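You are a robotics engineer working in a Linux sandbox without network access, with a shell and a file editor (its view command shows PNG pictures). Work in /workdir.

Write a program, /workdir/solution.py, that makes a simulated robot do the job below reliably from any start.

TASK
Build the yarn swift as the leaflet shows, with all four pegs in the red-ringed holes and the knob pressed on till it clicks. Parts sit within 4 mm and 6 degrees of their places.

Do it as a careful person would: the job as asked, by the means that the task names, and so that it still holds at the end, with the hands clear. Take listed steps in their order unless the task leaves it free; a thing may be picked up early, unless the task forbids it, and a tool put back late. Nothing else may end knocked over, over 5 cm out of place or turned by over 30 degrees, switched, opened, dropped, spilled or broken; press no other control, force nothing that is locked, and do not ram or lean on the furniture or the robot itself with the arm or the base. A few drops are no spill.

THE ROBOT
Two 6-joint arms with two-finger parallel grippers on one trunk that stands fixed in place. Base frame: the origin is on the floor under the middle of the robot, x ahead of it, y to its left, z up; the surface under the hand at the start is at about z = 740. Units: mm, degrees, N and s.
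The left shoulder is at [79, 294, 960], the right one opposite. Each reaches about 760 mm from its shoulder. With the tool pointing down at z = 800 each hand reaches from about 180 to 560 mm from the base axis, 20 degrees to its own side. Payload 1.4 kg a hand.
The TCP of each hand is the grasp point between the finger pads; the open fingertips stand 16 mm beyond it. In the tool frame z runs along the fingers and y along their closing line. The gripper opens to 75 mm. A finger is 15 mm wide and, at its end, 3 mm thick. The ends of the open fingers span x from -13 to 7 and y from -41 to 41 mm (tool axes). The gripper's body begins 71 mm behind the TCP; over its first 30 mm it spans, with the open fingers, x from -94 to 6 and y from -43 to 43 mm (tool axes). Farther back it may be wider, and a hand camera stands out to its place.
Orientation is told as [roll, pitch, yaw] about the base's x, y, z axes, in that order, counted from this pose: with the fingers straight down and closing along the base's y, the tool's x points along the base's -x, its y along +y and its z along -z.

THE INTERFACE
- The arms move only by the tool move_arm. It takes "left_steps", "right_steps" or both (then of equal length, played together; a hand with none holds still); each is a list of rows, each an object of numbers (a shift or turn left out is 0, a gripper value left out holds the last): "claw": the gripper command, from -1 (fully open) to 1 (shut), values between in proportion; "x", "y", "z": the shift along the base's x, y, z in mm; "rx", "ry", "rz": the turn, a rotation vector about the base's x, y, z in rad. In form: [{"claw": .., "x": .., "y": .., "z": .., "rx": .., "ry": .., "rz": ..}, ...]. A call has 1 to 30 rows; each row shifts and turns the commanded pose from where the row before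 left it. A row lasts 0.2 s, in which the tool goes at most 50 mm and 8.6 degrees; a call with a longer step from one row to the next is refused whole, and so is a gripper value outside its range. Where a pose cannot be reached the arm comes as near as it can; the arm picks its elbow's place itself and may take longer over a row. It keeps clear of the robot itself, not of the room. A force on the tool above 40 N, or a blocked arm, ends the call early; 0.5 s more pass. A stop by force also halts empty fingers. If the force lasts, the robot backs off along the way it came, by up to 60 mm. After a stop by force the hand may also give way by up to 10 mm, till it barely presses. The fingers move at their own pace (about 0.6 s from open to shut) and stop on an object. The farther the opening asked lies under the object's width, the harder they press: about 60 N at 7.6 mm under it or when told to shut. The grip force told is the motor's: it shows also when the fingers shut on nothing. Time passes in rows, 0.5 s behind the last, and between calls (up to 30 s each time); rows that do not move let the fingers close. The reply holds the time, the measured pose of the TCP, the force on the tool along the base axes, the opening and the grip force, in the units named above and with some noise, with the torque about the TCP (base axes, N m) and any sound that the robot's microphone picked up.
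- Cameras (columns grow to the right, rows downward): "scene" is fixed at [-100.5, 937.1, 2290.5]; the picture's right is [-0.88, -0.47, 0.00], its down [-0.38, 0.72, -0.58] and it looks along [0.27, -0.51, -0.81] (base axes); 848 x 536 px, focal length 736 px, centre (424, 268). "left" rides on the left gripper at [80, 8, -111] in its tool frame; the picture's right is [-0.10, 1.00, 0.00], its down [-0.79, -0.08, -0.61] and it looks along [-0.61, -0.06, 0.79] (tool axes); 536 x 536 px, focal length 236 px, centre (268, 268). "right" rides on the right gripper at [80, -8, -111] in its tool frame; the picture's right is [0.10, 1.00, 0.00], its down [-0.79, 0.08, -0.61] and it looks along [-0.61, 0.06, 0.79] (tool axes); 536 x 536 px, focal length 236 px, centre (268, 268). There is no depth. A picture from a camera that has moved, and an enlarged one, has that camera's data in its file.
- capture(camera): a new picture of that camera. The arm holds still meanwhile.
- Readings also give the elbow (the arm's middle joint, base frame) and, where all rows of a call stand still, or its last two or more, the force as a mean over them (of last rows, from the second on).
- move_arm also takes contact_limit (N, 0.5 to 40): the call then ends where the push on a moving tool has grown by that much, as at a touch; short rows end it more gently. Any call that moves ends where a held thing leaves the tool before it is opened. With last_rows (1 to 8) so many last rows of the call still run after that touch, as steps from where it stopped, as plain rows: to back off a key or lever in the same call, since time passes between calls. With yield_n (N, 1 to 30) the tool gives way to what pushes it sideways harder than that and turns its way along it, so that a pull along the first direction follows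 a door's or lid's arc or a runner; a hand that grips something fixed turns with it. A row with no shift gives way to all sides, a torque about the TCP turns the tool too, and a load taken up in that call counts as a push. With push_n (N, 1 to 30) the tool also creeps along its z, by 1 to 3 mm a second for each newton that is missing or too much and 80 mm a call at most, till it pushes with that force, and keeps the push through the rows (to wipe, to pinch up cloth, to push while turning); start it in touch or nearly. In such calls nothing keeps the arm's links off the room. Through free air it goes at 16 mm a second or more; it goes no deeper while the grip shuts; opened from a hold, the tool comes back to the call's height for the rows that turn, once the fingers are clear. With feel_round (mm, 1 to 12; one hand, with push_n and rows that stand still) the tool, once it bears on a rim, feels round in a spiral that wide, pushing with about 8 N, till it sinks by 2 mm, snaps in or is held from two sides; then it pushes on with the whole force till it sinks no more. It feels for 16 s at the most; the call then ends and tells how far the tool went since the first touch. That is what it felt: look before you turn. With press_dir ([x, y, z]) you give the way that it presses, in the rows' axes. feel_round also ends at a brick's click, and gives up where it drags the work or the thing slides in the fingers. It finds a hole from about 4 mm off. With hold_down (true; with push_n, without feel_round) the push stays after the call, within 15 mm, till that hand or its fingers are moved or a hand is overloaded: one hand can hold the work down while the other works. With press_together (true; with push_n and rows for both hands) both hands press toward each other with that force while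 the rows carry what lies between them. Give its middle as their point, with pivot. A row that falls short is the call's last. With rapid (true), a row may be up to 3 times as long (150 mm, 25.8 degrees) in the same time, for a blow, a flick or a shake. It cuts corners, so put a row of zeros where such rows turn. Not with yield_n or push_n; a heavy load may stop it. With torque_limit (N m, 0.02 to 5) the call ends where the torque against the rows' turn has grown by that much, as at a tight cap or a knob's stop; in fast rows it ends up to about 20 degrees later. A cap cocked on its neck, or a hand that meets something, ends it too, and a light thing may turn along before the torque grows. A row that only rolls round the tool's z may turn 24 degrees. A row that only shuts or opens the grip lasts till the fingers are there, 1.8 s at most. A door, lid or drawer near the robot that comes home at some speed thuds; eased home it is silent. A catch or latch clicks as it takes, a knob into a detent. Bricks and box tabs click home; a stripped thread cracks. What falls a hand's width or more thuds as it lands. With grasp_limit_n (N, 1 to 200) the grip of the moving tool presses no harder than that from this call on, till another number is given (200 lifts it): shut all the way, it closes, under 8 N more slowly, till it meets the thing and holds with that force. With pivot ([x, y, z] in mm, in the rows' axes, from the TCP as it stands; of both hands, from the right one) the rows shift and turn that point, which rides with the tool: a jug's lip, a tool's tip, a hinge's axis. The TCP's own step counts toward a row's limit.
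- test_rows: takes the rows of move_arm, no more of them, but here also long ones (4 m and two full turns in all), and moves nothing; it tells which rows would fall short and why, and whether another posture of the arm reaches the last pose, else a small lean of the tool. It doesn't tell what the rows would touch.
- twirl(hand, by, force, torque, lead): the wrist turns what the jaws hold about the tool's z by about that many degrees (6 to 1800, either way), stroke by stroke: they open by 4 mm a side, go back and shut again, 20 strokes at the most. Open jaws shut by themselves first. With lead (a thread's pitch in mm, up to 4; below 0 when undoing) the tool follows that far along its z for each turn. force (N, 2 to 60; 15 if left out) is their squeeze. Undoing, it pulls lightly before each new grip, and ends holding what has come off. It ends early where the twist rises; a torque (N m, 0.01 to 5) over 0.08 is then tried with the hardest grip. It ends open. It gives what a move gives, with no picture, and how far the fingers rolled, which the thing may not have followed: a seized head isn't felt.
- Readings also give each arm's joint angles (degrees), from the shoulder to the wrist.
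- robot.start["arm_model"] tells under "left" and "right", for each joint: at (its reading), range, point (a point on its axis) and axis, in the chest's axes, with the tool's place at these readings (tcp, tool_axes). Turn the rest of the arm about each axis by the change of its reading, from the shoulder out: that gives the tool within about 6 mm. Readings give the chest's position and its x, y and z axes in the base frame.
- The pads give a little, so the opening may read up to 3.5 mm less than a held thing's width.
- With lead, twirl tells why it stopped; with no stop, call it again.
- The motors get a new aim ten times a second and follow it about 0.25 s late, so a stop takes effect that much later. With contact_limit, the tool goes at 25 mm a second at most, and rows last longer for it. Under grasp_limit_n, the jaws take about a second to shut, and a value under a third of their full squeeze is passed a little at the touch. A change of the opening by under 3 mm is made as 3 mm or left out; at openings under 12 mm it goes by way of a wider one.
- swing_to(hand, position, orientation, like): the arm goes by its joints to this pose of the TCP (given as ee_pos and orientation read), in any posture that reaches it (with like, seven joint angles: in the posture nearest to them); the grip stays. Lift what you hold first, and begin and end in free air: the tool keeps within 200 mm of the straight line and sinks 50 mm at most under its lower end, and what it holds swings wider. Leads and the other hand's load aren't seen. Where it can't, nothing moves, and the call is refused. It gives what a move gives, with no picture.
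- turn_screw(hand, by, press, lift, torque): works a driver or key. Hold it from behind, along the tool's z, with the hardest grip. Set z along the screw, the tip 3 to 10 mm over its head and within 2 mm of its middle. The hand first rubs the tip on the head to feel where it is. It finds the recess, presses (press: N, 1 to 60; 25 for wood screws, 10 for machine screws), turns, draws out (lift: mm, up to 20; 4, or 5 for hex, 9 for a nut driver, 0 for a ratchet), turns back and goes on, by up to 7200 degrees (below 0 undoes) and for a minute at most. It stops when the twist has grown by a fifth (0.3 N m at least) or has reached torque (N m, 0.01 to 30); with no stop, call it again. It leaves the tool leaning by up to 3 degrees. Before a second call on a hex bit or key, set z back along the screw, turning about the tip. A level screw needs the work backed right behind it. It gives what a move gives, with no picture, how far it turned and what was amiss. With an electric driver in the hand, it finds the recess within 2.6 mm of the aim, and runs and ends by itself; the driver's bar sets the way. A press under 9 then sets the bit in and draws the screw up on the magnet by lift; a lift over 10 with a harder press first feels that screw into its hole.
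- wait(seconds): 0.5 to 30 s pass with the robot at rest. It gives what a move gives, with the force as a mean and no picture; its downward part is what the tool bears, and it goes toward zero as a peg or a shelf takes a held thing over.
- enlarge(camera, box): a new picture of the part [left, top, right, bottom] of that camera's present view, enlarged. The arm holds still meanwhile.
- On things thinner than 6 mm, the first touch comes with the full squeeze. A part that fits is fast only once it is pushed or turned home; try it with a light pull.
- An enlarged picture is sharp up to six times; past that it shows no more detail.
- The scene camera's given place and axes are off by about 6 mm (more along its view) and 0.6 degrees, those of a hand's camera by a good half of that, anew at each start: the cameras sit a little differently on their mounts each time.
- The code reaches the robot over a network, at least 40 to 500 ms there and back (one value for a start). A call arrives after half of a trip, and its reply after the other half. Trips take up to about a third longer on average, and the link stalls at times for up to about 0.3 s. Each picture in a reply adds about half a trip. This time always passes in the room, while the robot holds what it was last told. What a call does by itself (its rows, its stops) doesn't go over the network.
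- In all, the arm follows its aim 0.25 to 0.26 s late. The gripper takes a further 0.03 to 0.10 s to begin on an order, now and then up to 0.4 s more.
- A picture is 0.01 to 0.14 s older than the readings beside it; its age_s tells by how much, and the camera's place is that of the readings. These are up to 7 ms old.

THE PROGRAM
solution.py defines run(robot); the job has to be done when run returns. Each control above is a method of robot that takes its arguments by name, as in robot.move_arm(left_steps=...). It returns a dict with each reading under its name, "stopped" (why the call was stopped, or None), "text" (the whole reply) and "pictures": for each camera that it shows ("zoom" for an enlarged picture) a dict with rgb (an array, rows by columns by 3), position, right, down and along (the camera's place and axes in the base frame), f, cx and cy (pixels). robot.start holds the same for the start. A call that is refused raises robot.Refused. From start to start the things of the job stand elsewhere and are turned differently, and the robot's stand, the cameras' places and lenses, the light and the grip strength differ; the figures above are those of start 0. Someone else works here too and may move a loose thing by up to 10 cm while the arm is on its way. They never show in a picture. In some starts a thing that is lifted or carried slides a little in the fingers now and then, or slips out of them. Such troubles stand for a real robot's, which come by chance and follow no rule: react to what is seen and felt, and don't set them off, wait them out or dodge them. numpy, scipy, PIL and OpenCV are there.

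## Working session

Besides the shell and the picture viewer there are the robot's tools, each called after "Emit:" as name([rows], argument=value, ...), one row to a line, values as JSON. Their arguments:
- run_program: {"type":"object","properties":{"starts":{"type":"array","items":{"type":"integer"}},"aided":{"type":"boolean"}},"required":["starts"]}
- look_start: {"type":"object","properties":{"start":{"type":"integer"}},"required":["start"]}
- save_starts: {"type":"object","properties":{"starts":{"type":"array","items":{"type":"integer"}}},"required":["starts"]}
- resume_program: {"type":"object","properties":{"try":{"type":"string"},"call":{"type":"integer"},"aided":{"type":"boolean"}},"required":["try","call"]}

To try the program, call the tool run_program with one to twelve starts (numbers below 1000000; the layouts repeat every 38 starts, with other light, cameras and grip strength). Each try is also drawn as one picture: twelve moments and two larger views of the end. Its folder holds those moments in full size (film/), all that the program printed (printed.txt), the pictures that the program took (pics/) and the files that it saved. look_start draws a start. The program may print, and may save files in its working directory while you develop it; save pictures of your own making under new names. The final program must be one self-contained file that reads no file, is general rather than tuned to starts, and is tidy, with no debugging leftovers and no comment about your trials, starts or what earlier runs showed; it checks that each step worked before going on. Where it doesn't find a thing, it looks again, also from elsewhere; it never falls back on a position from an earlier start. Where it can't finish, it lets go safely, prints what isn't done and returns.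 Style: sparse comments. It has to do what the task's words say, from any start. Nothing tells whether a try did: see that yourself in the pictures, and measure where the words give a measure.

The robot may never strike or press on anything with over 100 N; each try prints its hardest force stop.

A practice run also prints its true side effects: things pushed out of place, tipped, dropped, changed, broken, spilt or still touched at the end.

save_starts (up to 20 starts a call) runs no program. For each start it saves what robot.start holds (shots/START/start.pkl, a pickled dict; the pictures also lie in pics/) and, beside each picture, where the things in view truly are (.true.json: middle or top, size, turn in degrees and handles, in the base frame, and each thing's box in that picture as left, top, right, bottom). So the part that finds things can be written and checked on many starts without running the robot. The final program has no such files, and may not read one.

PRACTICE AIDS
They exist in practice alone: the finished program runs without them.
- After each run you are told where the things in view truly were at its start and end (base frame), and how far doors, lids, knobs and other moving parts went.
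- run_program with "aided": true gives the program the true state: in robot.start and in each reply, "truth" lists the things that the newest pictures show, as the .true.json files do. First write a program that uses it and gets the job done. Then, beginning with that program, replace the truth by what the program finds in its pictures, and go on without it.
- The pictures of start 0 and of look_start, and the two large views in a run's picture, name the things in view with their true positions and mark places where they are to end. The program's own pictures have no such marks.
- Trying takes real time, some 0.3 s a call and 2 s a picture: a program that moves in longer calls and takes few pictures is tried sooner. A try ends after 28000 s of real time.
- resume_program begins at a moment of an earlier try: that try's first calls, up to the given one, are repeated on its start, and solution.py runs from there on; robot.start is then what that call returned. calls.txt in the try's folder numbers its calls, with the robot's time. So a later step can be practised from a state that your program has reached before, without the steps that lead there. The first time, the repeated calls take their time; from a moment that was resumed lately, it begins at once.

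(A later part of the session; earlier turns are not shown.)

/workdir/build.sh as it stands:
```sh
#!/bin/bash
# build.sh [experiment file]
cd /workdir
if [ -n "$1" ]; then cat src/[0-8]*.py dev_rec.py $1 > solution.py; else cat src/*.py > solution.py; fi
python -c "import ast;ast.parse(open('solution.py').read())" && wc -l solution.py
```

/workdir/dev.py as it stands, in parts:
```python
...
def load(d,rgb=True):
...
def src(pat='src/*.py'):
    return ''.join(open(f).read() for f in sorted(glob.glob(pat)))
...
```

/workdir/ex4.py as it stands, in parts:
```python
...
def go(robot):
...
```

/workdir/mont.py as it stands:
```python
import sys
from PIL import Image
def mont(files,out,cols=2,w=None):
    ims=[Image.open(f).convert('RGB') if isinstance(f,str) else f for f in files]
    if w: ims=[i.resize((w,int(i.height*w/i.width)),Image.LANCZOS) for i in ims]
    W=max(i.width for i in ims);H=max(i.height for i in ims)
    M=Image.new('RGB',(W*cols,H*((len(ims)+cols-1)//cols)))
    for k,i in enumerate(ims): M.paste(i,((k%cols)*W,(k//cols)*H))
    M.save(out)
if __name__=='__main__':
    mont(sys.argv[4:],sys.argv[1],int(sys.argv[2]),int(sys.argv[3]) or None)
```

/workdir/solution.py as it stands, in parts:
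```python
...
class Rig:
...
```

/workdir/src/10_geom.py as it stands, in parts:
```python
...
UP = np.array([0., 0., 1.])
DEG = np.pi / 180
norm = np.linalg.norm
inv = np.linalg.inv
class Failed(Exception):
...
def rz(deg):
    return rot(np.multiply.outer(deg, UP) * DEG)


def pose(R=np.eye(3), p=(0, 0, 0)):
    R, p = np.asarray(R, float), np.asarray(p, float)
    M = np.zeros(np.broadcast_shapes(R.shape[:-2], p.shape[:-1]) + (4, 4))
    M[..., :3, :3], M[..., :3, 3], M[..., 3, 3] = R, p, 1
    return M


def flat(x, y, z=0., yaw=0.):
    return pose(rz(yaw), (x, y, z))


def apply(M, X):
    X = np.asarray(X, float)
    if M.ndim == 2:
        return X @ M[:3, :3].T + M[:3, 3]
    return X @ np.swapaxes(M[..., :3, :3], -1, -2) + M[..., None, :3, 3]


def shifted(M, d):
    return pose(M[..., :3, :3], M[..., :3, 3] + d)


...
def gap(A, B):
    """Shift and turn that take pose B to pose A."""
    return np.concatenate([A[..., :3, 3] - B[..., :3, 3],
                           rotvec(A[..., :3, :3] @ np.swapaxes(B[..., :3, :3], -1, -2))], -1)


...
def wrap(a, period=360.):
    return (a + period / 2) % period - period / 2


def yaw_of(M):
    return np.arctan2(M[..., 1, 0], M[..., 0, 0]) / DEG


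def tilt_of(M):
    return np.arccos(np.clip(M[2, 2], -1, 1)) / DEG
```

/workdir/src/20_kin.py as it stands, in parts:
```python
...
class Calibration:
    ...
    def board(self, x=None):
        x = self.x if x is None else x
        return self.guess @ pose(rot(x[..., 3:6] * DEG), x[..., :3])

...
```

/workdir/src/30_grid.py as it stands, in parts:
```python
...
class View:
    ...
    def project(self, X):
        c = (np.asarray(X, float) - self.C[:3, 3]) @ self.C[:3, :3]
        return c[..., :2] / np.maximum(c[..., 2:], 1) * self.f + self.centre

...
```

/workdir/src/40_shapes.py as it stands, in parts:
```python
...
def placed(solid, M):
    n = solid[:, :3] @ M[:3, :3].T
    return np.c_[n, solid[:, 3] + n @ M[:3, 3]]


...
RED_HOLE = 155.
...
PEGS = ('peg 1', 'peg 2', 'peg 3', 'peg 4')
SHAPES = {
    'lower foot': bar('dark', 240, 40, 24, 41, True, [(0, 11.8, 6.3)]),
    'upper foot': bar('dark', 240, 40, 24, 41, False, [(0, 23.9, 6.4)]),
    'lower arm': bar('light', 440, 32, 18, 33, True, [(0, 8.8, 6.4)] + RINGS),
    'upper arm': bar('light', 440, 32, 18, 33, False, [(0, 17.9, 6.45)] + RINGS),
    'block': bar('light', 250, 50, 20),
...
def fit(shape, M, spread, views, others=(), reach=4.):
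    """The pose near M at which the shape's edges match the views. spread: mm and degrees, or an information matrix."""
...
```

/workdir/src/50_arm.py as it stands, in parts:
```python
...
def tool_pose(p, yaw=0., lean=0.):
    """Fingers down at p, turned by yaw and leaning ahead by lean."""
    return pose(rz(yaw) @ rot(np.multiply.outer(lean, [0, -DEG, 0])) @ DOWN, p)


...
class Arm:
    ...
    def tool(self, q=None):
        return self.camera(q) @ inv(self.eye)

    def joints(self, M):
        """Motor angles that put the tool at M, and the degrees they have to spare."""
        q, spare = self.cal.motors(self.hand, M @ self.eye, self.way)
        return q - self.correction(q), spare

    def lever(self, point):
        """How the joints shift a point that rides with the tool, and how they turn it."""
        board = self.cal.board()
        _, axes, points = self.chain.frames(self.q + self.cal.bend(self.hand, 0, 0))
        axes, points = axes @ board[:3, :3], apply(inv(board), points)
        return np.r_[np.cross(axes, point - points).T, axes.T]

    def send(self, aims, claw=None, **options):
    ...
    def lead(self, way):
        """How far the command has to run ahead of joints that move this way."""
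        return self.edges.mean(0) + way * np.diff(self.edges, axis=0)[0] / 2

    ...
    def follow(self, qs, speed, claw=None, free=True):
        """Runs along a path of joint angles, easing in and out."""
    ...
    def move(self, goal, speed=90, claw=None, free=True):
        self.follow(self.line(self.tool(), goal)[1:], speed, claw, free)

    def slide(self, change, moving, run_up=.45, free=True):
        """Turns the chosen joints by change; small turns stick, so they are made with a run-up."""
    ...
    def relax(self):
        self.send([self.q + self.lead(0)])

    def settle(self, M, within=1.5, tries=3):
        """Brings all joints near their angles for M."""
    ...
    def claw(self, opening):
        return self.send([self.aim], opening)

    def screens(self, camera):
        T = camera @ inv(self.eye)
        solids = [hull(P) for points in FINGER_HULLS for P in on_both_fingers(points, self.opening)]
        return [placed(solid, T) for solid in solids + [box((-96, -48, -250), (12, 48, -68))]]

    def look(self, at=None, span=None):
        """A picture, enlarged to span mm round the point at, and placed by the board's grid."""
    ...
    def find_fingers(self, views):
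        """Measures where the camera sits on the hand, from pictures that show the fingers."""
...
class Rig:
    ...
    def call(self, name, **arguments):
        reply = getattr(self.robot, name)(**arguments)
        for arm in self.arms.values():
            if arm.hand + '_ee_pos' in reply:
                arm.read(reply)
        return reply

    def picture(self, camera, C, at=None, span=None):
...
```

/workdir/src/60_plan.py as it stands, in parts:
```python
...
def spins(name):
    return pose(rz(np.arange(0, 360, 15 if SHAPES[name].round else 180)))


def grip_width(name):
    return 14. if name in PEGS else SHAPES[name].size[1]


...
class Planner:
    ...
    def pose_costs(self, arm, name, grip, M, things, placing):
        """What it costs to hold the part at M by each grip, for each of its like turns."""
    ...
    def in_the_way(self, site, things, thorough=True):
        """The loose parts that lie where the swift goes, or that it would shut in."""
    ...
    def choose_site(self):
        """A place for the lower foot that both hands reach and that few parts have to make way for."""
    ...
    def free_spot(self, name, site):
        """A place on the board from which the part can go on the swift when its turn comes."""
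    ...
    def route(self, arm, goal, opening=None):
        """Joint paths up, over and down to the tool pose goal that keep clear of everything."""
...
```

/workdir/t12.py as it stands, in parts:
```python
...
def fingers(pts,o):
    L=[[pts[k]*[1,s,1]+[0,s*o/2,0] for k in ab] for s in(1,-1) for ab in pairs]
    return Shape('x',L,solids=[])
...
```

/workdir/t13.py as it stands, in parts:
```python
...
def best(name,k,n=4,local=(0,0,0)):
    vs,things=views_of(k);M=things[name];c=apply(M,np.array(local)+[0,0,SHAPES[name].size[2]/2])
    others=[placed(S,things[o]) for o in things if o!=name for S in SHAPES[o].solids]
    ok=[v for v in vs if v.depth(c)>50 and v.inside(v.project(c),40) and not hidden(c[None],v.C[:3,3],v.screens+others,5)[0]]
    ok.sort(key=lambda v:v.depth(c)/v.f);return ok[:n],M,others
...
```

```bash
cd /workdir && cat > src/70_job.py <<'EOF'


LEVEL = np.array([2, 2, .12, .1, .1, 2.])
FREE = np.array([2, 2, 2, 3, 3, 2.])
THREADED = ('riser', 'ring') + ARMS
SHOULDER, STUB_TOP = 78., 89.
PARKED = (250, 500, 35, 0)
SURVEY = ((330, 430, 15, 0), (470, 410, -10, 12), (440, 120, -20, 12), (320, 130, -45, -5))


class Lost(Failed):
    pass


def levelled(M, z):
    return flat(*M[:2, 3], z, yaw_of(M))


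def in_frame(spread, M):
    """The information matrix of spreads that are given along the axes of M."""
    R = np.kron(np.eye(2), M[:3, :3])
    return R @ np.diag((np.array(spread) * ([1] * 3 + [DEG] * 3)) ** -2.) @ R.T


class Hands(Planner):
    """Looks at parts, takes them, carries them and lets them go."""

    def solids(self, *without):
        return [placed(s, M) for n, M in self.things.items() if n not in without for s in SHAPES[n].solids]

    def high_pose(self, arm, x, y, yaw, lean):
        side = 1 if arm.hand == 'left' else -1
        return inv(self.rig.cal.board()) @ tool_pose((x, side * y, 968), side * yaw, lean)

    def look_around(self):
        for arm in self.rig.arms.values():
            arm.move(self.high_pose(arm, *PARKED), 170)
        views = []
        for arm in self.rig.arms.values():
            own = []
            for place in SURVEY:
                arm.move(self.high_pose(arm, *place), 170)
                own.append(arm.look())
                dbg('survey', own[-1], located=own[-1].info is not None)
            found = arm.find_fingers(own)
            dbg('fingers', None, support=found.support, off=found.M[:3, 3])
            for view in own:
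                view.screens = arm.screens(view.C)
            arm.move(self.high_pose(arm, *PARKED), 170)
            views += [view for view in own if view.info is not None]
        return views

    def travel(self, arm, goal, opening=None):
        up, over, down = self.route(arm, goal, opening)
        if norm(gap(arm.tool(up[-1]), arm.tool())[:3]) > 12:
            arm.follow(up[1:], 110)
        arm.follow(np.r_[over, down], 150, opening)

    def park(self, arm):
        goal = self.high_pose(arm, *PARKED)
        if norm(gap(goal, arm.tool())[:3]) > 40:
            self.travel(arm, goal)

    def measure(self, name, views, spread, start=None, reach=2.5):
        start = self.things[name] if start is None else start
        return fit(SHAPES[name], start, spread, views, self.solids(name), reach)

    def update_loose(self, name, views):
        """Measures a part that is expected to lie or stand where it was."""
        M = self.things[name]
        if name in PEGS + ('spindle',):
            found = self.measure(name, views, [2, 2, .4, 1.5, 1.5, 1], reach=3)
        elif tilt_of(M) < 2:
            found = self.measure(name, views, LEVEL, levelled(M, 0), 3)
        else:
            found = self.measure(name, views, FREE, reach=3)
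        dbg('loose ' + name, views[-1], found, moved=gap(found.M, M) * [1, 1, 1, 57, 57, 57])
        if found.support < .5 or found.count < 30:
            raise Lost(name)
        self.things[name] = found.M

    def update_held(self, arm, view):
        """Measures how the part sits in the fingers."""
        name, T = arm.holds, view.C @ inv(arm.eye)
        M = self.things[name] = T @ arm.grip
        found = self.measure(name, [view], in_frame([.25, .15, .25, .2, .4, .2], T), reach=1.5)
        slid = self.measure(name, [view], in_frame([3, .3, 3, .4, 4, .4], T), reach=3.)
        dbg('held ' + name, view, found, moved=gap(inv(T) @ found.M, arm.grip) * [1, 1, 1, 57, 57, 57], slid=gap(inv(T) @ slid.M, arm.grip) * [1, 1, 1, 57, 57, 57], s2=slid.support)
        if slid.support > found.support + .03:
            found = slid
        self.things[name], arm.grip = found.M, inv(T) @ found.M

    def sight(self, arm, at=None, span=None):
        view = arm.look(at, span)
        if arm.holds:
            self.update_held(arm, view)
        return view

    def held(self, arm):
        return arm.tool() @ arm.grip

    def take(self, name, target):
        plan = self.plan(name, target)
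        if plan is None:
            raise Failed(f'no hand can take the {name}')
        arm, grip = plan.arm, inv(self.things[name]) @ plan.pick
        dbg('take ' + name, None, hand=arm.hand, cost=plan.cost)
        self.park(next(a for a in self.rig.arms.values() if a is not arm))
        size = SHAPES[name].size
        middle, span = UP * size[2] / 2, 190 if size[0] > 100 else 150 if size[2] > 50 else 110
        self.travel(arm, shifted(plan.pick, UP * (size[2] - grip[2, 3] + 40)), grip_width(name) + 14)
        views = [arm.look(apply(self.things[name], middle), span)]
        self.update_loose(name, views)
        goal = self.things[name] @ grip
        dbg('hover', None, err=gap(arm.tool(), goal) * [1, 1, 1, 57, 57, 57])
        arm.settle(shifted(goal, UP * (arm.tool()[2, 3] - goal[2, 3])), 2.5, 2)
        arm.move(goal, 50)
        for _ in range(3):
            views.append(arm.look(apply(self.things[name], middle), span))
            self.update_loose(name, views[-2:])
            goal = self.things[name] @ grip
            miss = gap(inv(goal) @ arm.tool(), np.eye(4))
            dbg('at grip', None, miss=miss * [1, 1, 1, 57, 57, 57])
            if (np.abs(miss) < [2, 1.3, 1.8, .03, .03, .04]).all():
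                break
            arm.settle(goal, 1., 3)
        arm.claw(0)
        dbg('shut', None, opening=arm.opening)
        if not -4.5 < arm.opening - grip_width(name) < 3:
            raise Failed(f'the fingers missed the {name}')
        view = arm.look(apply(self.things[name], middle), span)
        found = self.measure(name, [view], [2, 2, .15, 1, 1, 2], reach=3)
        dbg('gripped', view, found, moved=gap(found.M, self.things[name]) * [1, 1, 1, 57, 57, 57], grip=(inv(arm.tool()) @ found.M)[:3, 3])
        arm.holds, arm.grip = name, inv(arm.tool()) @ found.M
        arm.move(shifted(arm.tool(), UP * 28), 40, free=False)
        return arm

    def facing(self, arm, target):
        """The like turn of target at which the hand holds the part best."""
        name = arm.holds
        poses, cost = self.pose_costs(arm, name, inv(arm.grip)[None], target, self.things, True)
        if not np.isfinite(cost.min()):
            raise Failed(f'the hand cannot bring the {name} to its place')
        return spins(name)[cost[:, 0].argmin()]

    def let_go(self, arm):
        name = arm.holds
        self.things[name] = self.held(arm)
        arm.relax()
        opening, arm.holds = grip_width(name) + 11, None
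        arm.claw(opening)
        top = apply(self.things[name], UP * SHAPES[name].size[2])[2]
        arm.move(shifted(arm.tool(), UP * (top + 30 - arm.tool()[2, 3])), 55)

    def lower(self, arm, goal, span=150):
        """Lowers the held part till it rests at goal; tells how far above it stays."""
        for extra in (1.5, 5, 9):
            arm.move(shifted(goal, -UP * extra) @ inv(arm.grip), 35, free=False)
            self.sight(arm, goal[:3, 3] + UP * 15, span)
            miss = gap(self.held(arm), goal)
            dbg('lowered', None, miss=miss * [1, 1, 1, 57, 57, 57])
            if miss[2] < 1.:
                break
            goal = shifted(goal, miss[:3] * [1, 1, 0])
        return miss[2]

    def shift(self, name, spot):
        arm = self.take(name, spot)
        goal = spot @ self.facing(arm, spot)
        self.travel(arm, shifted(goal, UP * 20) @ inv(arm.grip))
        self.sight(arm, goal[:3, 3] + UP * 25, 190)
        self.lower(arm, goal)
        self.let_go(arm)
        self.things[name] = levelled(self.things[name], 0)
        self.update_loose(name, [arm.look(self.things[name][:3, 3], 220)])


class Builder(Hands):
    def update_stand(self, views):
        """Measures the feet, and moves along what is built on them."""
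        name = FEET[FEET[1] in self.done]
        before = self.things[name]
        found = self.measure(name, views, LEVEL, levelled(before, 0))
        dbg('stand', views[-1], found, moved=gap(found.M, before) * [1, 1, 1, 57, 57, 57])
        if found.support < .45:
            return
        change = found.M @ inv(before)
        for n in self.done:
            self.things[n] = change @ self.things[n]

    def update_built(self, name, views, spread):
        before = self.things[name]
        found = self.measure(name, views, spread)
        dbg('built ' + name, views[-1], found, moved=gap(found.M, before) * [1, 1, 1, 57, 57, 57], z=found.M[2, 3], tilt=tilt_of(found.M))
        self.things[name] = found.M
        return found

    def seat(self, name):
        """Where the part belongs, by the parts that bear it, and how far above that it meets a rim."""
        t = self.things
        if name == 'upper foot':
            return levelled(t['lower foot'], 0) @ flat(0, 0, 0, 90), 12.
        if name == 'spindle':
            return levelled(t['upper foot'], SEATS[name][0]), 24 - SEATS[name][0]
        if name in PEGS:
            arm, side = self.holes[name]
            return pose(rz(yaw_of(t[arm])), apply(t[arm], (side * RED_HOLE, 0, PEG_SEAT))), 18 - PEG_SEAT
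        z, turn = SEATS[name]
        x, y, rim = apply(t['spindle'], UP * (STUB_TOP if name == 'knob' else SHOULDER))
        if name == 'upper arm':
            return levelled(t['lower arm'], z) @ flat(0, 0, 0, 90), rim - 9 - z
        return flat(x, y, z, yaw_of(t['lower foot']) + turn), rim - z

    def update_support(self, name, views, first):
        if name in PEGS:
            self.update_built(self.holes[name][0], views, [1, 1, .3, 1, 1, 2])
            return
        self.update_stand(views)
        if first and 'spindle' in self.done:
            self.update_built('spindle', views, [.4, .4, .3, .6, .6, 1])
        if name == 'upper arm':
            self.update_built('lower arm', views, [.7, .7, .2, .7, .7, 2])

    def aim_error(self, arm, goal, rim, offset):
        """What the wrist has to make up, so that the part, sinking from the shoulder, meets the rim at goal."""
        M = self.held(arm)
        J = arm.lever(M[:3, 3])
        height = M[2, 3] - goal[2, 3] - rim
        lands = M[:2, 3] - J[:2, 1] / J[2, 1] * max(height, 0)
        turn = 0 if SHAPES[arm.holds].round else wrap(yaw_of(goal) - yaw_of(M), 180) * DEG
        return np.r_[goal[:2, 3] + offset - lands, turn], height, J

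    def hover(self, arm, goal, rim):
        """Brings the part to a little above the rim, upright and near its place."""
        for _ in range(5):
            error, height, J = self.aim_error(arm, goal, rim, 0)
            tilt = norm(gap(self.held(arm), goal)[3:5]) / DEG
            dbg('hover', None, error=error * [1, 1, 57], height=height, tilt=tilt)
            if .7 < height < 4.5 and norm(error[:2]) < 2.5 and tilt < 1.:
                return
            up = 2.6 if not .7 < height < 4.5 else height
            want = shifted(goal, UP * rim + J[:3, 1] / J[2, 1] * up) @ inv(arm.grip)
            change = arm.joints(want)[0] - arm.q
            arm.slide(change, np.abs(change) * np.maximum(norm(J[:3], axis=0), 170) > .9)

    def trim(self, arm, goal, rim, offset, within):
        """Works the wrist's joints till the part is aimed; tells whether it was so already."""
        for draw in range(8):
            error, height, J = self.aim_error(arm, goal, rim, offset)
            dbg('trim', None, error=error * [1, 1, 57], height=height)
            if norm(error[:2]) < within and abs(error[2]) < .5 * DEG:
                break
            A = np.r_[J[:2] - np.outer(J[:2, 1], J[2]) / J[2, 1], J[5:]][:, 3:]
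            free = 2 if SHAPES[arm.holds].round else 3
            change = np.zeros(6)
            change[3:3 + free] = np.linalg.solve(A[:free, :free], error[:free])
            moving = np.zeros(6, bool)
            moving[3:] = np.abs(change[3:]) * np.r_[norm(A[:2, :2], axis=0), 40] > .6 * within
            arm.slide(change, moving)
        return draw == 0

    def sink(self, arm, goal, rim, depth):
        """Lets the part down by the shoulder alone till it is past the rim, then straight on."""
        _, height, J = self.aim_error(arm, goal, rim, 0)
        way = np.eye(6)[1] * -np.sign(J[2, 1])
        first = arm.q + way * (max(height, 0) + 2) / abs(J[2, 1])
        last = arm.joints(shifted(arm.tool(), (*(goal[:2, 3] - self.held(arm)[:2, 3]), -height - depth)))[0]
        on = np.clip((last - arm.q) / (.25 * DEG), -1, 1)
        aims = [arm.q + (first - arm.q) * s + arm.lead(way) for s in (0, .5, 1, 1, 1)]
        aims += [first + (last - first) * s + arm.lead(on) for s in (.3, .65, 1, 1)]
        arm.send(aims)

    def fit_in(self, name):
        arm = self.take(name, self.seat(name)[0])
        goal, rim = self.seat(name)
        spin = self.facing(arm, goal)
        above = 60 if name in THREADED + ('knob',) else 25
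        self.travel(arm, shifted(goal @ spin, UP * (rim + above)) @ inv(arm.grip))
        within = {'upper foot': .28, 'upper arm': .28}.get(name, .4)
        span = 150 if SHAPES[name].round else 210
        point = goal[:3, 3] + UP * (rim + 12)
        views = [self.sight(arm, point, span)]
        self.update_support(name, views, True)
        for attempt in range(8):
            goal, rim = self.seat(name)
            if name in THREADED and self.held(arm)[2, 3] > goal[2, 3] + rim + 11:
                want = shifted(goal @ spin, UP * (rim + 16)) @ inv(arm.grip)
                arm.move(want, 50)
                self.sight(arm, point, span)
                arm.settle(want, 1., 4)
            if attempt == 0:
                arm.move(shifted(goal @ spin, UP * (rim + 4)) @ inv(arm.grip), 35)
            offset = np.zeros(2) if attempt < 2 else .6 * rz(attempt * 100.)[:2, 0]
            for k in range(6):
                views = views[-2:] + [self.sight(arm, point, span)]
                self.update_support(name, views, False)
                goal, rim = self.seat(name)
                before = arm.aim
                self.hover(arm, goal @ spin, rim)
                if self.trim(arm, goal, rim, offset, within + .03 * k) and arm.aim is before:
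                    break
            self.sink(arm, goal, rim, 7)
            views = [self.sight(arm, point, span)]
            self.update_support(name, views, False)
            goal, rim = self.seat(name)
            height = self.held(arm)[2, 3] - goal[2, 3]
            dbg('SUNK ' + name, None, attempt=attempt, depth=rim - height, miss=gap(self.held(arm), goal @ spin) * [1, 1, 1, 57, 57, 57])
            if name == 'knob':
                self.press(arm)
                break
            if height < rim - 2 - 3 * (name == 'upper arm') and self.lower(arm, goal @ spin) < 2:
                break
            arm.move(shifted(self.held(arm), UP * (goal[2, 3] + rim + 3.5 - self.held(arm)[2, 3])) @ inv(arm.grip), 35, free=False)
            views = []
        else:
            raise Failed(f'the {name} does not go in')
        self.let_go(arm)
        self.done.append(name)
        view = arm.look(self.things[name][:3, 3] + UP * SHAPES[name].size[2] / 2, span)
        self.things[name] = goal @ spin
        if name in PEGS:
            self.update_support(name, [view], False)
        elif name != 'upper foot':
            self.update_stand([view])
        self.update_built(name, [view], [1, 1, 1.5, 1.5, 1.5, 2])

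    def press(self, arm):
        down = -self.rig.cal.board()[:3, 2]
        for force in (12, 20, 28):
            reply = self.rig.call('move_arm', **{arm.hand + '_steps': [{}] * 12}, push_n=force, press_dir=down.tolist())
            dbg('press', None, text=reply['text'][:300], force=reply[arm.hand + '_contact_force'], z=self.held(arm)[2, 3])
            self.sight(arm, self.held(arm)[:3, 3], 110)
            dbg('pressed', None, z=self.held(arm)[:3, 3])

    def build(self):
        site = self.choose_site()
        for name in self.in_the_way(site, self.things):
            self.shift(name, self.free_spot(name, site))
        if site is not self.things['lower foot']:
            self.shift('lower foot', site)
        self.done.append('lower foot')
        for name in STEPS[1:]:
            if name == PEGS[0]:
                holes = [(a, s) for a in ARMS for s in (1, -1)]
                far = self.things['block'][:2, 3] - [400, 0]
                holes.sort(key=lambda h: -norm(apply(self.things[h[0]], (h[1] * RED_HOLE, 0, 0))[:2] - far))
                self.holes = dict(zip(PEGS, holes))
            self.fit_in(name)
        for arm in self.rig.arms.values():
            self.park(arm)
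EOF
cat > dev_rec.py <<'EOF'

import pickle, copy, traceback
REC=None
class Recorder:
    def __init__(s, robot):
        global REC; REC=s
        s.robot=robot; s.start=robot.start; s.Refused=robot.Refused; s.log=[]; s.notes=[]; s.job=None; s.lines=[]
        s.log.append(('start',{},s.strip(robot.start)))
    def strip(s,r):
        r=dict(r)
        r['pictures']={c:{k:v for k,v in p.items() if k!='rgb'} for c,p in r.get('pictures',{}).items()}
        return r
    def __getattr__(s,name):
        def f(**k):
            r=getattr(s.robot,name)(**k); s.log.append((name,k,s.strip(r)))
            for p in r.get('pictures',{}).values(): p['call']=len(s.log)-1
            if r['stopped'] or 'click' in r['text'] or 'thud' in r['text'] or 'ound' in r['text']: dbg('!!',None,text=r['text'][:200].replace('\n',' | '))
            return r
        return f
    def save(s):
        pickle.dump((s.log,s.notes),open('rec.pkl','wb'));open('dbg.txt','w').write('\n'.join(s.lines)+'\n')
def dbg(tag,view=None,found=None,**k):
    if REC is None: return
    def f(v):
        if isinstance(v,(np.ndarray,list)): return '['+' '.join('%.2f'%x for x in np.ravel(v))+']'
        return '%.2f'%v if isinstance(v,(float,np.floating)) else str(v)
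    n=dict(tag=tag,call=len(REC.log)-1,k=k)
    s='%d %s'%(n['call'],tag)
    if view is not None: n['view']=(view.picture.get('call'),view.C.copy(),view.info,view.screens);s+=' v%s%s'%(view.picture.get('call'),'' if view.info is not None else '(noloc)')
    if found is not None:
        n['M']=found.M;s+=' sup %.2f/%d'%(found.support,found.count)
        if found.marks: m=found.marks[-1];n['marks']=(m['view'].picture.get('call'),m['view'].project(apply(found.M,m['X'])).astype('f4'),m['weight'].astype('f2'))
    if REC.job is not None:
        j=REC.job;n['things']=dict(j.things);n['state']=(list(j.done),j.middle.copy(),j.rig.cal.x.copy(),{h:(a.q.copy(),a.aim.copy(),a.edges.copy(),a.eye,a.holds,a.grip) for h,a in j.rig.arms.items()})
    REC.notes.append(n);REC.lines.append(s+' '+' '.join(a+'='+f(v) for a,v in k.items()))
NAMES={'lower swift foot':'lower foot','upper swift foot':'upper foot','swift spindle':'spindle','swift riser':'riser','bearing ring':'ring','lower swift arm':'lower arm','upper swift arm':'upper arm','swift knob':'knob','peg block':'block'}
def from_truth(job,tr):
    b=[t for t in tr if 'board' in t['name']][0];Bt=flat(*b['centre'][:2],746,b['yaw']+90)
    mid=np.round(apply(inv(job.rig.cal.board()),Bt[:3,3])/50)*[50,50,0];things={};pegs=list(PEGS)
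    for t in tr:
        n=pegs.pop(0) if t['name']=='swift peg' else NAMES.get(t['name'])
        if n: things[n]=flat(*mid)@inv(Bt)@flat(*t['centre'][:2],t['centre'][2]-t['size'][2]/2,t['yaw'])
    return mid,things
EOF
cat > ex5.py <<'EOF'
def run(robot):
    robot=Recorder(robot)
    try:
        job=robot.job=Builder(Rig(robot,flat(430,20,746)))
        views=job.look_around()
        job.middle,job.things=from_truth(job,robot.start['truth'])
        dbg('truth',None)
        job.build()
    except Exception as e:
        print(traceback.format_exc()[-500:]);dbg('EXC',None,e=repr(e))
    finally:
        print('done',job.done,len(robot.log));robot.save()
EOF
cat > t22.py <<'EOF'
from dev import *
exec(src('src/[1-7]*.py'))
class R: pass
r=R();r.start=pickle.load(open('shots/0/start.pkl','rb'));j=Builder(Rig(r,flat(430,20,746)))
for a in j.rig.arms.values():
    for p in (PARKED,)+SURVEY:
        q,s=a.joints(j.high_pose(a,*p));print(p,q/DEG,s)
EOF
python t22.py; ./build.sh ex5.py; python - <<'EOF'
import pickle,numpy as np
L=pickle.load(open('/workdir/layouts.pkl','rb'))
import json,glob
for k in range(26):
    names=set()
    n=0
    t=json.load(open(f'/workdir/shots/{k}/pics/000_scene.true.json'))['things']
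    print(k,len(t),[x['name']+str(x['tilt']) for x in t if x['tilt']],end='; ')
EOF
```

```text
(250, 500, 35, 0) [-44.9    9.94  95.91  73.57  90.01  -9.88] 14.35854570747263
(330, 430, 15, 0) [-24.35  15.18  89.39  74.81  90.01  -9.32] 13.121603862503811
(470, 410, -10, 12) [-14.55  33.63  61.69  72.82  84.97 -24.05] 14.952946695458389
(440, 120, -20, 12) [25.24 32.34 63.8  70.99 91.11  5.14] 16.776600195460457
(320, 130, -45, -5) [35.04 22.32 80.83 81.32 90.89 -9.9 ] 6.679875389006156
(250, 500, 35, 0) [-44.86   9.94  95.92  73.54  89.98  -9.89] 14.368692256562893
(330, 430, 15, 0) [-24.3   15.18  89.4   74.78  89.98  -9.34] 13.130520998420355
(470, 410, -10, 12) [-14.51  33.64  61.68  72.8   84.94 -24.07] 14.952830691673972
(440, 120, -20, 12) [25.28 32.34 63.79 70.96 91.08  5.13] 16.777995866548967
(320, 130, -45, -5) [35.08 22.32 80.83 81.29 90.87 -9.92] 6.709673679538657
1405 solution.py
0 14 ['bearing ring18']; 1 14 []; 2 14 []; 3 14 []; 4 14 []; 5 14 []; 6 15 []; 7 14 []; 8 14 []; 9 14 []; 10 14 []; 11 14 []; 12 14 []; 13 14 ['upper swift foot2']; 14 14 []; 15 15 []; 16 14 []; 17 14 []; 18 13 []; 19 13 ['upper swift foot2']; 20 14 []; 21 14 []; 22 14 []; 23 14 []; 24 14 []; 25 14 []; 
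```

```bash
cd /workdir && python - <<'EOF'
import json
for k in (6,15):
    t=json.load(open(f'/workdir/shots/{k}/pics/000_scene.true.json'))['things']
    print(k,[(x['name'],x['centre']) for x in t if 'swift' not in x['name']])
EOF
```

```text
6 [('bearing ring', [501.0, 383.0, 750.0]), ('blue project board', [432.0, 146.0, 743.0]), ('peg block', [455.0, -164.0, 756.0])]
15 [('bearing ring', [389.0, 247.0, 750.0]), ('blue project board', [381.0, -70.0, 743.0]), ('peg block', [401.0, -380.0, 756.0])]
```

Emit:
run_program(starts=[1,2,3], aided=true)

```text
start 1: the program ran to its end; ended at 577 s after 327 calls; force stops 0; side effects: sw riser is still touched; picture: runs/011_start1/film.png
truly, at the start (base frame, mm): lower swift foot middle [533.0, 19.0, 758.0], turned -112.0 degrees; upper swift foot middle [382.0, 385.0, 758.0], turned -86.0 degrees; swift spindle middle [451.0, -280.0, 795.0], turned -90.0 degrees; swift riser middle [379.0, 173.0, 761.0], turned -113.0 degrees; bearing ring middle [248.0, 249.0, 750.0], turned 99.0 degrees; lower swift arm middle [301.0, 268.0, 755.0], turned -90.0 degrees; upper swift arm middle [287.0, -297.0, 755.0], turned 80.0 degrees; swift peg middle [451.0, -180.0, 805.0], turned -90.0 degrees; swift peg middle [451.0, -230.0, 805.0], turned -90.0 degrees; swift peg middle [451.0, -330.0, 805.0], turned -90.0 degrees; swift peg middle [451.0, -380.0, 805.0], turned -90.0 degrees; swift knob middle [487.0, 188.0, 757.0], turned 97.0 degrees; peg block middle [451.0, -280.0, 756.0], turned -90.0 degrees; blue project board middle [431.0, 30.0, 743.0], turned -90.0 degrees
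truly, at the end (base frame, mm): lower swift foot middle [392.0, -21.0, 758.0], turned -86.0 degrees; upper swift foot middle [392.0, -21.0, 758.0], turned 4.0 degrees; swift spindle middle [391.0, -22.0, 794.0], turned -41.0 degrees; swift riser middle [382.0, 172.0, 790.0], turned -113.0 degrees; bearing ring middle [248.0, 249.0, 750.0], turned 99.0 degrees; lower swift arm middle [301.0, 268.0, 755.0], turned -90.0 degrees; upper swift arm middle [287.0, -297.0, 755.0], turned 80.0 degrees; swift peg middle [451.0, -180.0, 805.0], turned -90.0 degrees; swift peg middle [451.0, -230.0, 805.0], turned -90.0 degrees; swift peg middle [451.0, -330.0, 805.0], turned -90.0 degrees; swift peg middle [451.0, -380.0, 805.0], turned -90.0 degrees; swift knob middle [487.0, 188.0, 757.0], turned 97.0 degrees; blue project board middle [431.0, 30.0, 743.0], turned -90.0 degrees; peg block middle [451.0, -280.0, 756.0], turned -90.0 degrees; swift leaflet middle [766.0, 55.0, 873.0], turned -88.0 degrees
Traceback (most recent call last):
  File "solution.py", line 1401, in run
    job.build()
    ~~~~~~~~~^^
  File "solution.py", line 1348, in build
    self.fit_in(name)
    ~~~~~~~~~~~^^^^^^
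  File "solution.py", line 1276, in fit_in
    spin = self.facing(arm, goal)
  File "solution.py", line 1143, in facing
    raise Failed(f'the hand cannot bring the {name} to its place')
<run_path>.Failed: the hand cannot bring the riser to its place

done ['lower foot', 'upper foot', 'spindle'] 328

start 2: the program ran to its end; ended at 434 s after 234 calls; force stops 0; side effects: none; picture: runs/011_start2/film.png
truly, at the start (base frame, mm): lower swift foot middle [430.0, -147.0, 758.0], turned -167.0 degrees; upper swift foot middle [491.0, 58.0, 758.0], turned 89.0 degrees; swift spindle middle [398.0, -351.0, 795.0], turned -90.0 degrees; swift riser middle [477.0, 259.0, 761.0], turned 90.0 degrees; bearing ring middle [481.0, 402.0, 750.0], turned -178.0 degrees; lower swift arm middle [249.0, 197.0, 755.0], turned -90.0 degrees; upper swift arm middle [249.0, -279.0, 755.0], turned -90.0 degrees; swift peg middle [399.0, -251.0, 805.0], turned -90.0 degrees; swift peg middle [399.0, -301.0, 805.0], turned -90.0 degrees; swift peg middle [398.0, -401.0, 805.0], turned -90.0 degrees; swift peg middle [398.0, -451.0, 805.0], turned -90.0 degrees; swift knob middle [341.0, -65.0, 757.0], turned -141.0 degrees; peg block middle [398.0, -351.0, 756.0], turned -90.0 degrees; blue project board middle [379.0, -41.0, 743.0], turned -90.0 degrees
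truly, at the end (base frame, mm): lower swift foot middle [397.0, -25.0, 758.0], turned -103.0 degrees; upper swift foot middle [397.0, -25.0, 758.0], turned 167.0 degrees; swift spindle middle [397.0, -25.0, 794.0], turned -59.0 degrees; swift riser middle [396.0, -25.0, 785.0], turned 138.0 degrees; bearing ring middle [482.0, 403.0, 750.0], turned -178.0 degrees; lower swift arm middle [249.0, 197.0, 755.0], turned -90.0 degrees; upper swift arm middle [249.0, -279.0, 755.0], turned -90.0 degrees; swift peg middle [399.0, -251.0, 805.0], turned -90.0 degrees; swift peg middle [398.0, -301.0, 805.0], turned -90.0 degrees; swift peg middle [398.0, -401.0, 805.0], turned -90.0 degrees; swift peg middle [398.0, -451.0, 805.0], turned -90.0 degrees; swift knob middle [346.0, 299.0, 757.0], turned -60.0 degrees; peg block middle [398.0, -351.0, 756.0], turned -90.0 degrees; swift leaflet middle [709.0, 51.0, 873.0], turned -86.0 degrees
Traceback (most recent call last):
  File "solution.py", line 1401, in run
    job.build()
    ~~~~~~~~~^^
  File "solution.py", line 1348, in build
    self.fit_in(name)
    ~~~~~~~~~~~^^^^^^
  File "solution.py", line 1274, in fit_in
    arm = self.take(name, self.seat(name)[0])
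  File "solution.py", line 1120, in take
    self.update_loose(name, views[-2:])
    ~~~~~~~~~~~~~~~~~^^^^^^^^^^^^^^^^^^
  File "solution.py", line 1079, in update_loose
    raise Lost(name)
<run_path>.Lost: ring

done ['lower foot', 'upper foot', 'spindle', 'riser'] 235

start 3: the program ran to its end; ended at 223 s after 135 calls; force stops 0; side effects: none; picture: runs/011_start3/film.png
truly, at the start (base frame, mm): lower swift foot middle [519.0, -4.0, 758.0], turned 91.0 degrees; upper swift foot middle [565.0, 296.0, 758.0], turned -177.0 degrees; swift spindle middle [501.0, -280.0, 795.0], turned -90.0 degrees; swift riser middle [611.0, 434.0, 761.0], turned 167.0 degrees; bearing ring middle [512.0, 352.0, 750.0], turned -179.0 degrees; lower swift arm middle [329.0, 257.0, 755.0], turned -88.0 degrees; upper swift arm middle [351.0, -208.0, 755.0], turned -90.0 degrees; swift peg middle [501.0, -180.0, 805.0], turned -90.0 degrees; swift peg middle [501.0, -230.0, 805.0], turned -90.0 degrees; swift peg middle [501.0, -330.0, 805.0], turned -90.0 degrees; swift peg middle [501.0, -380.0, 805.0], turned -90.0 degrees; swift knob middle [574.0, 495.0, 757.0], turned -128.0 degrees; blue project board middle [481.0, 30.0, 743.0], turned -90.0 degrees; peg block middle [501.0, -280.0, 756.0], turned -90.0 degrees
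truly, at the end (base frame, mm): lower swift foot middle [414.0, -50.0, 758.0], turned 14.0 degrees; upper swift foot middle [414.0, -50.0, 758.0], turned 104.0 degrees; swift spindle middle [501.0, -280.0, 795.0], turned -90.0 degrees; swift riser middle [611.0, 434.0, 761.0], turned 167.0 degrees; bearing ring middle [512.0, 352.0, 750.0], turned -179.0 degrees; lower swift arm middle [329.0, 257.0, 755.0], turned -88.0 degrees; upper swift arm middle [330.0, -410.0, 755.0], turned -106.0 degrees; swift peg middle [501.0, -180.0, 805.0], turned -90.0 degrees; swift peg middle [501.0, -230.0, 805.0], turned -90.0 degrees; swift peg middle [501.0, -330.0, 805.0], turned -90.0 degrees; swift peg middle [501.0, -380.0, 805.0], turned -90.0 degrees; swift knob middle [574.0, 495.0, 757.0], turned -128.0 degrees; peg block middle [501.0, -280.0, 756.0], turned -90.0 degrees; blue project board middle [481.0, 30.0, 743.0], turned -90.0 degrees
^^^^^^^^^^^^^^^^^^^^^^^^^^^^^^^^^^^^^^^^^^^^^^^^
  File "solution.py", line 1057, in travel
    arm.follow(np.r_[over, down], 150, opening)
    ~~~~~~~~~~^^^^^^^^^^^^^^^^^^^^^^^^^^^^^^^^^
  File "solution.py", line 651, in follow
    self.send(aims + aims[-1:], claw)
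    ~~~~~~~~~^^^^^^^^^^^^^^^^^^^^^^^^
  File "solution.py", line 621, in send
    raise Failed(f'the {self.hand} arm stopped short: {reply["stopped"] or "out of reach"}')
<run_path>.Failed: the right arm stopped short: out of reach

done ['lower foot', 'upper foot'] 136
```

```bash
cd /workdir; cut -c1-190 runs/011_start2/dbg.txt | grep -v '^[0-9]* trim' | sed -n 1,175p
```

```text
4 survey v4 located=True
6 survey v6 located=True
8 survey v8 located=True
10 survey v10 located=True
10 fingers support=0.83 off=[-0.27 -0.97 0.02]
13 survey v13 located=True
15 survey v15 located=True
17 survey v17 located=True
19 survey v19 located=True
19 fingers support=0.85 off=[-1.70 -0.17 -1.89]
20 truth 
20 take knob hand=left cost=0.04
23 loose knob v23 sup 0.79/220 moved=[0.30 0.48 0.08 -0.05 0.00 0.00]
23 hover err=[-2.55 -2.19 47.71 -1.39 0.50 -0.00]
26 loose knob v26 sup 0.78/436 moved=[-0.03 0.01 -0.02 -0.02 0.01 0.02]
26 at grip miss=[-0.20 0.18 -1.64 -0.21 0.15 0.01]
27 shut opening=26.80
28 gripped v28 sup 0.72/153 moved=[0.15 -0.20 0.04 -0.44 -0.05 0.01] grip=[-1.04 -0.10 20.48]
32 held knob v32 sup 0.79/92 moved=[-0.02 0.00 -0.08 -0.00 -0.01 -0.00] slid=[0.17 0.03 -0.45 -0.02 -0.23 -0.00] s2=0.80
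34 held knob v34 sup 0.80/113 moved=[0.05 -0.02 0.06 0.00 0.05 0.00] slid=[0.02 -0.03 0.15 0.02 0.16 0.00] s2=0.80
34 lowered miss=[-3.00 0.10 -0.15 0.07 0.82 -0.34]
38 loose knob v38 sup 0.80/117 moved=[-0.08 -0.02 0.01 -0.00 -0.01 0.00]
38 take lower foot hand=right cost=0.38
42 loose lower foot v42 sup 0.84/613 moved=[0.12 0.33 -0.08 -0.01 -0.02 0.12]
42 hover err=[2.04 1.29 46.98 0.79 0.26 0.04]
46 loose lower foot v46 sup 0.83/1226 moved=[-0.04 0.01 -0.09 -0.01 -0.03 -0.03]
46 at grip miss=[1.51 -2.14 -3.94 0.11 0.21 0.04]
49 loose lower foot v49 sup 0.83/1173 moved=[-0.09 -0.01 -0.02 -0.01 0.00 -0.02]
49 at grip miss=[0.01 -2.01 0.81 0.21 -0.01 -0.01]
53 loose lower foot v53 sup 0.84/1113 moved=[-0.01 -0.00 -0.01 -0.01 0.04 0.01]
53 at grip miss=[1.93 -1.51 0.96 0.28 0.33 -0.10]
57 shut opening=39.60
58 gripped v58 sup 0.83/451 moved=[0.16 -0.91 -0.06 -0.01 -0.14 -0.37] grip=[30.56 0.35 18.10]
62 held lower foot v62 sup 0.62/447 moved=[0.80 0.12 0.37 0.22 -1.85 0.06] slid=[-1.31 -0.14 3.99 0.23 -4.26 -0.12] s2=0.81
64 held lower foot v64 sup 0.81/407 moved=[-0.03 -0.05 -0.02 -0.04 -0.26 0.05] slid=[0.01 -0.04 -0.10 -0.05 -0.24 0.07] s2=0.81
64 lowered miss=[2.46 1.56 1.12 0.80 -0.39 -0.04]
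66 held lower foot v66 sup 0.81/410 moved=[-0.03 0.00 0.04 0.05 -0.01 -0.01] slid=[-0.05 -0.00 0.07 0.08 -0.03 -0.00] s2=0.81
66 lowered miss=[0.29 0.33 -0.06 0.29 -0.23 -0.00]
70 loose lower foot v70 sup 0.83/559 moved=[0.32 0.23 -0.06 0.01 -0.05 0.08]
70 take upper foot hand=left cost=1.97
76 loose upper foot v76 sup 0.85/444 moved=[0.20 0.40 0.07 0.01 0.01 0.36]
76 hover err=[-0.09 -0.43 45.36 -0.01 -0.12 0.08]
78 loose upper foot v78 sup 0.85/909 moved=[0.04 0.09 0.02 -0.02 -0.01 0.03]
78 at grip miss=[-0.58 -0.04 0.35 0.03 0.05 -0.02]
79 shut opening=39.60
80 gripped v80 sup 0.84/389 moved=[0.03 0.13 0.03 -0.04 -0.17 -0.03] grip=[47.99 0.17 0.06]
84 held upper foot v84 sup 0.83/389 moved=[0.05 -0.02 0.04 -0.03 0.01 0.02] slid=[0.08 -0.00 0.02 -0.06 0.01 0.04] s2=0.83
84 stand v84 sup 0.84/278 moved=[0.11 0.15 -0.02 -0.04 0.01 0.05]
86 held upper foot v86 sup 0.85/390 moved=[0.04 -0.00 0.02 -0.01 0.02 0.02] slid=[0.05 0.00 0.00 -0.02 0.02 0.03] s2=0.85
86 stand v86 sup 0.46/593 moved=[0.01 0.01 -0.00 0.00 -0.00 0.00]
86 hover error=[-1.55 -2.30 0.16] height=10.81 tilt=1.07
87 hover error=[-1.54 -1.35 -0.20] height=0.01 tilt=0.73
88 hover error=[-0.76 -0.43 -0.06] height=0.53 tilt=0.31
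89 hover error=[0.23 0.25 0.05] height=0.47 tilt=0.23
90 hover error=[0.64 -0.25 0.06] height=0.53 tilt=0.30
100 held upper foot v100 sup 0.83/390 moved=[0.02 -0.03 -0.04 -0.02 -0.13 0.00] slid=[0.06 -0.03 -0.09 -0.02 -0.15 0.00] s2=0.82
100 stand v100 sup 0.38/1025 moved=[0.85 -0.14 0.30 0.09 -0.03 0.80]
100 hover error=[-0.22 1.12 0.19] height=0.27 tilt=0.24
101 hover error=[1.20 0.08 0.20] height=0.09 tilt=0.36
102 hover error=[0.03 1.17 0.20] height=2.35 tilt=0.17
111 held upper foot v111 sup 0.83/390 moved=[-0.00 0.02 0.02 -0.00 -0.01 -0.02] slid=[-0.00 0.03 0.01 -0.01 -0.01 -0.02] s2=0.83
111 stand v111 sup 0.45/1039 moved=[0.54 -0.46 0.11 -0.00 0.08 0.69]
111 hover error=[1.91 1.25 0.37] height=1.37 tilt=0.45
120 held upper foot v120 sup 0.83/390 moved=[0.00 -0.02 0.02 -0.00 -0.03 0.01] slid=[0.00 -0.03 0.03 0.02 -0.02 -0.00] s2=0.83
120 stand v120 sup 0.58/927 moved=[-0.14 -1.21 0.04 -0.06 0.04 0.60]
120 hover error=[-0.14 -3.11 0.53] height=0.34 tilt=1.60
121 hover error=[1.88 3.64 0.43] height=3.37 tilt=0.22
122 hover error=[0.32 1.27 0.21] height=3.85 tilt=0.14
131 held upper foot v131 sup 0.84/389 moved=[0.02 0.00 0.01 -0.03 -0.01 0.01] slid=[0.04 0.03 -0.02 -0.11 0.00 0.05] s2=0.84
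131 stand v131 sup 0.64/926 moved=[-0.36 -0.65 -0.03 0.12 -0.08 0.29]
131 hover error=[0.41 -1.65 0.25] height=1.22 tilt=0.36
136 held upper foot v136 sup 0.83/388 moved=[0.01 -0.00 -0.01 -0.01 -0.03 0.01] slid=[0.04 0.01 -0.04 -0.05 -0.04 0.02] s2=0.83
136 stand v136 sup 0.71/937 moved=[0.78 -0.35 -0.15 -0.05 -0.03 0.74]
136 hover error=[0.60 -0.83 0.90] height=0.74 tilt=0.07
139 held upper foot v139 sup 0.84/390 moved=[-0.08 0.02 -0.25 0.04 0.45 -0.00] slid=[-0.15 0.17 -0.76 -0.22 -0.23 -0.00] s2=0.72
139 stand v139 sup 0.84/343 moved=[-2.09 0.46 0.08 0.06 0.06 -0.02]
139 SUNK upper foot attempt=0 depth=6.96 miss=[-0.35 1.72 5.04 0.03 0.56 -0.03]
141 held upper foot v141 sup 0.84/378 moved=[0.01 0.00 -0.06 -0.00 0.00 -0.00] slid=[-0.45 0.43 -1.15 -0.30 -2.43 -0.90] s2=0.69
141 lowered miss=[-0.72 2.14 0.50 -0.04 0.21 0.23]
145 built upper foot v145 sup 0.83/450 moved=[-0.36 2.47 0.28 0.37 -0.13 0.17] z=0.28 tilt=0.39
145 take spindle hand=right cost=0.32
150 loose spindle v150 sup 0.73/223 moved=[1.68 0.45 -0.01 -0.17 0.26 -0.00]
150 hover err=[-5.86 0.69 59.07 1.03 0.20 -0.24]
153 loose spindle v153 sup 0.71/461 moved=[0.55 0.23 0.48 0.21 -0.41 0.00]
153 at grip miss=[-1.84 0.13 -2.21 -0.12 0.55 -0.10]
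157 loose spindle v157 sup 0.70/475 moved=[-0.01 0.02 0.42 0.11 -0.13 0.00]
157 at grip miss=[-1.95 0.54 -0.45 0.23 0.01 -0.13]
158 shut opening=10.80
159 gripped v159 sup 0.67/141 moved=[-0.15 -0.21 0.01 -0.56 -0.03 -0.01] grip=[0.33 -0.26 70.46]
163 held spindle v163 sup 0.67/240 moved=[0.58 0.21 0.09 -0.12 0.39 0.00] slid=[1.09 0.21 -0.61 -0.18 0.33 0.00] s2=0.68
163 stand v163 sup 0.76/498 moved=[0.28 -0.05 -0.19 -0.49 0.14 -0.10]
165 held spindle v165 sup 0.70/221 moved=[0.14 0.03 0.01 -0.03 0.12 0.00] slid=[0.32 0.02 -0.26 -0.05 0.07 0.00] s2=0.70
165 stand v165 sup 0.79/952 moved=[0.07 -0.05 0.10 -0.03 -0.02 -0.00]
165 hover error=[1.92 0.07 0.00] height=1.42 tilt=0.49
174 held spindle v174 sup 0.66/221 moved=[0.06 -0.01 -0.01 -0.01 0.05 0.00] slid=[0.22 -0.03 -0.34 -0.02 -0.05 -0.00] s2=0.67
174 stand v174 sup 0.79/1420 moved=[-0.12 0.00 0.07 -0.03 -0.02 -0.01]
174 hover error=[-0.78 1.11 0.00] height=1.51 tilt=0.63
176 held spindle v176 sup 0.68/221 moved=[0.03 0.02 -0.00 0.02 0.02 -0.00] slid=[0.11 0.01 -0.16 0.01 -0.04 -0.00] s2=0.68
176 stand v176 sup 0.82/1397 moved=[0.01 -0.00 0.02 0.02 -0.01 0.00]
176 hover error=[0.02 -0.05 0.00] height=1.54 tilt=0.37
178 held spindle v178 sup 0.67/175 moved=[0.05 0.01 -0.02 -0.02 0.01 0.00] slid=[0.67 -0.04 -0.15 0.00 0.34 0.00] s2=0.66
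178 stand v178 sup 0.81/460 moved=[0.21 -0.11 -0.17 0.09 0.03 0.03]
178 SUNK spindle attempt=0 depth=7.12 miss=[-0.71 -0.12 11.88 -0.46 0.24 0.07]
180 held spindle v180 sup 0.65/147 moved=[0.02 0.02 0.01 -0.05 0.03 0.00] slid=[0.50 0.01 0.35 -0.04 0.54 0.00] s2=0.66
180 lowered miss=[-0.51 0.26 -0.06 -0.24 0.17 0.06]
184 stand v184 sup 0.77/485 moved=[-0.19 -0.00 -0.04 -0.02 0.02 0.01]
184 built spindle v184 sup 0.68/216 moved=[0.17 0.64 -0.50 0.09 -0.23 0.00] z=4.46 tilt=0.23
184 take riser hand=left cost=3.80
188 loose riser v188 sup 0.73/562 moved=[0.29 0.41 -0.04 -0.23 0.00 -0.00]
188 hover err=[0.28 1.29 53.17 -0.09 -0.02 0.57]
190 loose riser v190 sup 0.71/1199 moved=[-0.05 0.00 0.12 0.08 -0.09 -0.81]
190 at grip miss=[1.75 -1.55 1.94 -0.04 0.26 -0.63]
194 loose riser v194 sup 0.73/1269 moved=[-0.01 -0.41 -0.24 0.07 -0.13 -0.09]
194 at grip miss=[1.46 -0.02 1.77 0.01 0.27 -0.20]
195 shut opening=39.60
196 gripped v196 sup 0.31/533 moved=[1.58 -2.32 0.64 -0.96 0.44 -0.27] grip=[-2.85 -0.43 19.74]
199 held riser v199 sup 0.57/481 moved=[0.84 0.07 -1.05 -0.12 0.08 0.02] slid=[1.39 0.20 -1.81 -0.26 0.18 0.06] s2=0.62
199 stand v199 sup 0.81/400 moved=[-0.62 -0.21 -0.08 0.16 -0.04 0.07]
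199 built spindle v199 sup 0.73/176 moved=[-0.05 -0.27 -0.04 -0.07 0.13 0.00] z=4.34 tilt=0.19
201 held riser v201 sup 0.64/442 moved=[0.04 0.02 0.07 -0.04 0.12 0.01] slid=[0.04 0.03 0.09 -0.07 0.14 0.02] s2=0.64
207 held riser v207 sup 0.64/413 moved=[0.01 0.01 0.02 -0.02 0.03 0.00] slid=[0.02 0.01 0.02 -0.03 0.04 0.01] s2=0.65
207 stand v207 sup 0.78/676 moved=[0.06 0.05 -0.02 0.05 -0.03 -0.00]
207 hover error=[0.39 -0.72 0.00] height=7.67 tilt=0.30
208 hover error=[0.40 -0.31 0.00] height=3.29 tilt=0.15
210 held riser v210 sup 0.65/407 moved=[-0.01 -0.01 -0.00 -0.01 -0.03 0.00] slid=[-0.01 -0.01 0.00 -0.01 -0.02 0.00] s2=0.65
210 stand v210 sup 0.78/931 moved=[0.01 0.03 -0.01 0.04 -0.01 -0.00]
210 hover error=[0.43 -0.77 0.00] height=3.53 tilt=0.15
214 held riser v214 sup 0.63/407 moved=[-0.00 0.01 -0.02 0.00 -0.02 -0.00] slid=[0.00 0.02 -0.02 -0.00 -0.01 0.00] s2=0.63
214 stand v214 sup 0.81/808 moved=[-0.00 0.04 0.00 -0.01 0.02 0.03]
214 hover error=[-0.30 -0.20 0.00] height=3.95 tilt=0.12
216 held riser v216 sup 0.66/391 moved=[0.01 0.01 -0.03 -0.02 -0.01 0.00] slid=[0.04 0.02 -0.06 -0.03 0.00 0.01] s2=0.66
216 stand v216 sup 0.82/220 moved=[0.02 -0.01 0.04 -0.10 0.01 -0.03]
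216 SUNK riser attempt=0 depth=7.15 miss=[0.01 0.31 51.20 0.17 0.24 0.12]
218 held riser v218 sup 0.70/367 moved=[0.08 -0.00 -0.07 -0.01 0.01 0.00] slid=[0.15 0.01 -0.16 -0.03 0.04 0.01] s2=0.70
218 lowered miss=[0.28 -0.45 0.72 -0.32 -0.21 0.08]
222 stand v222 sup 0.81/310 moved=[0.07 0.27 -0.07 -0.01 0.01 -0.12]
222 built riser v222 sup 0.73/373 moved=[0.07 -0.16 -0.27 -0.38 -0.62 0.00] z=23.66 tilt=0.72
222 take ring hand=left cost=4.09
225 loose ring v225 sup 0.58/262 moved=[0.29 0.85 0.17 -0.02 -0.01 0.83]
225 hover err=[-0.23 1.36 28.09 -0.09 0.33 -1.25]
228 loose ring v228 sup 0.55/526 moved=[-0.04 -0.03 0.06 -0.05 -0.01 1.70]
228 at grip miss=[0.56 2.72 -3.80 0.12 -0.09 1.36]
232 loose ring v232 sup 0.57/522 moved=[-0.05 -0.15 -0.11 0.00 0.00 -1.81]
232 at grip miss=[2.67 1.25 -2.09 -0.46 -0.09 -1.95]
234 loose ring v234 sup 0.50/529 moved=[0.34 0.06 0.00 0.00 -0.01 1.36]
234 EXC e=Lost('ring')
```

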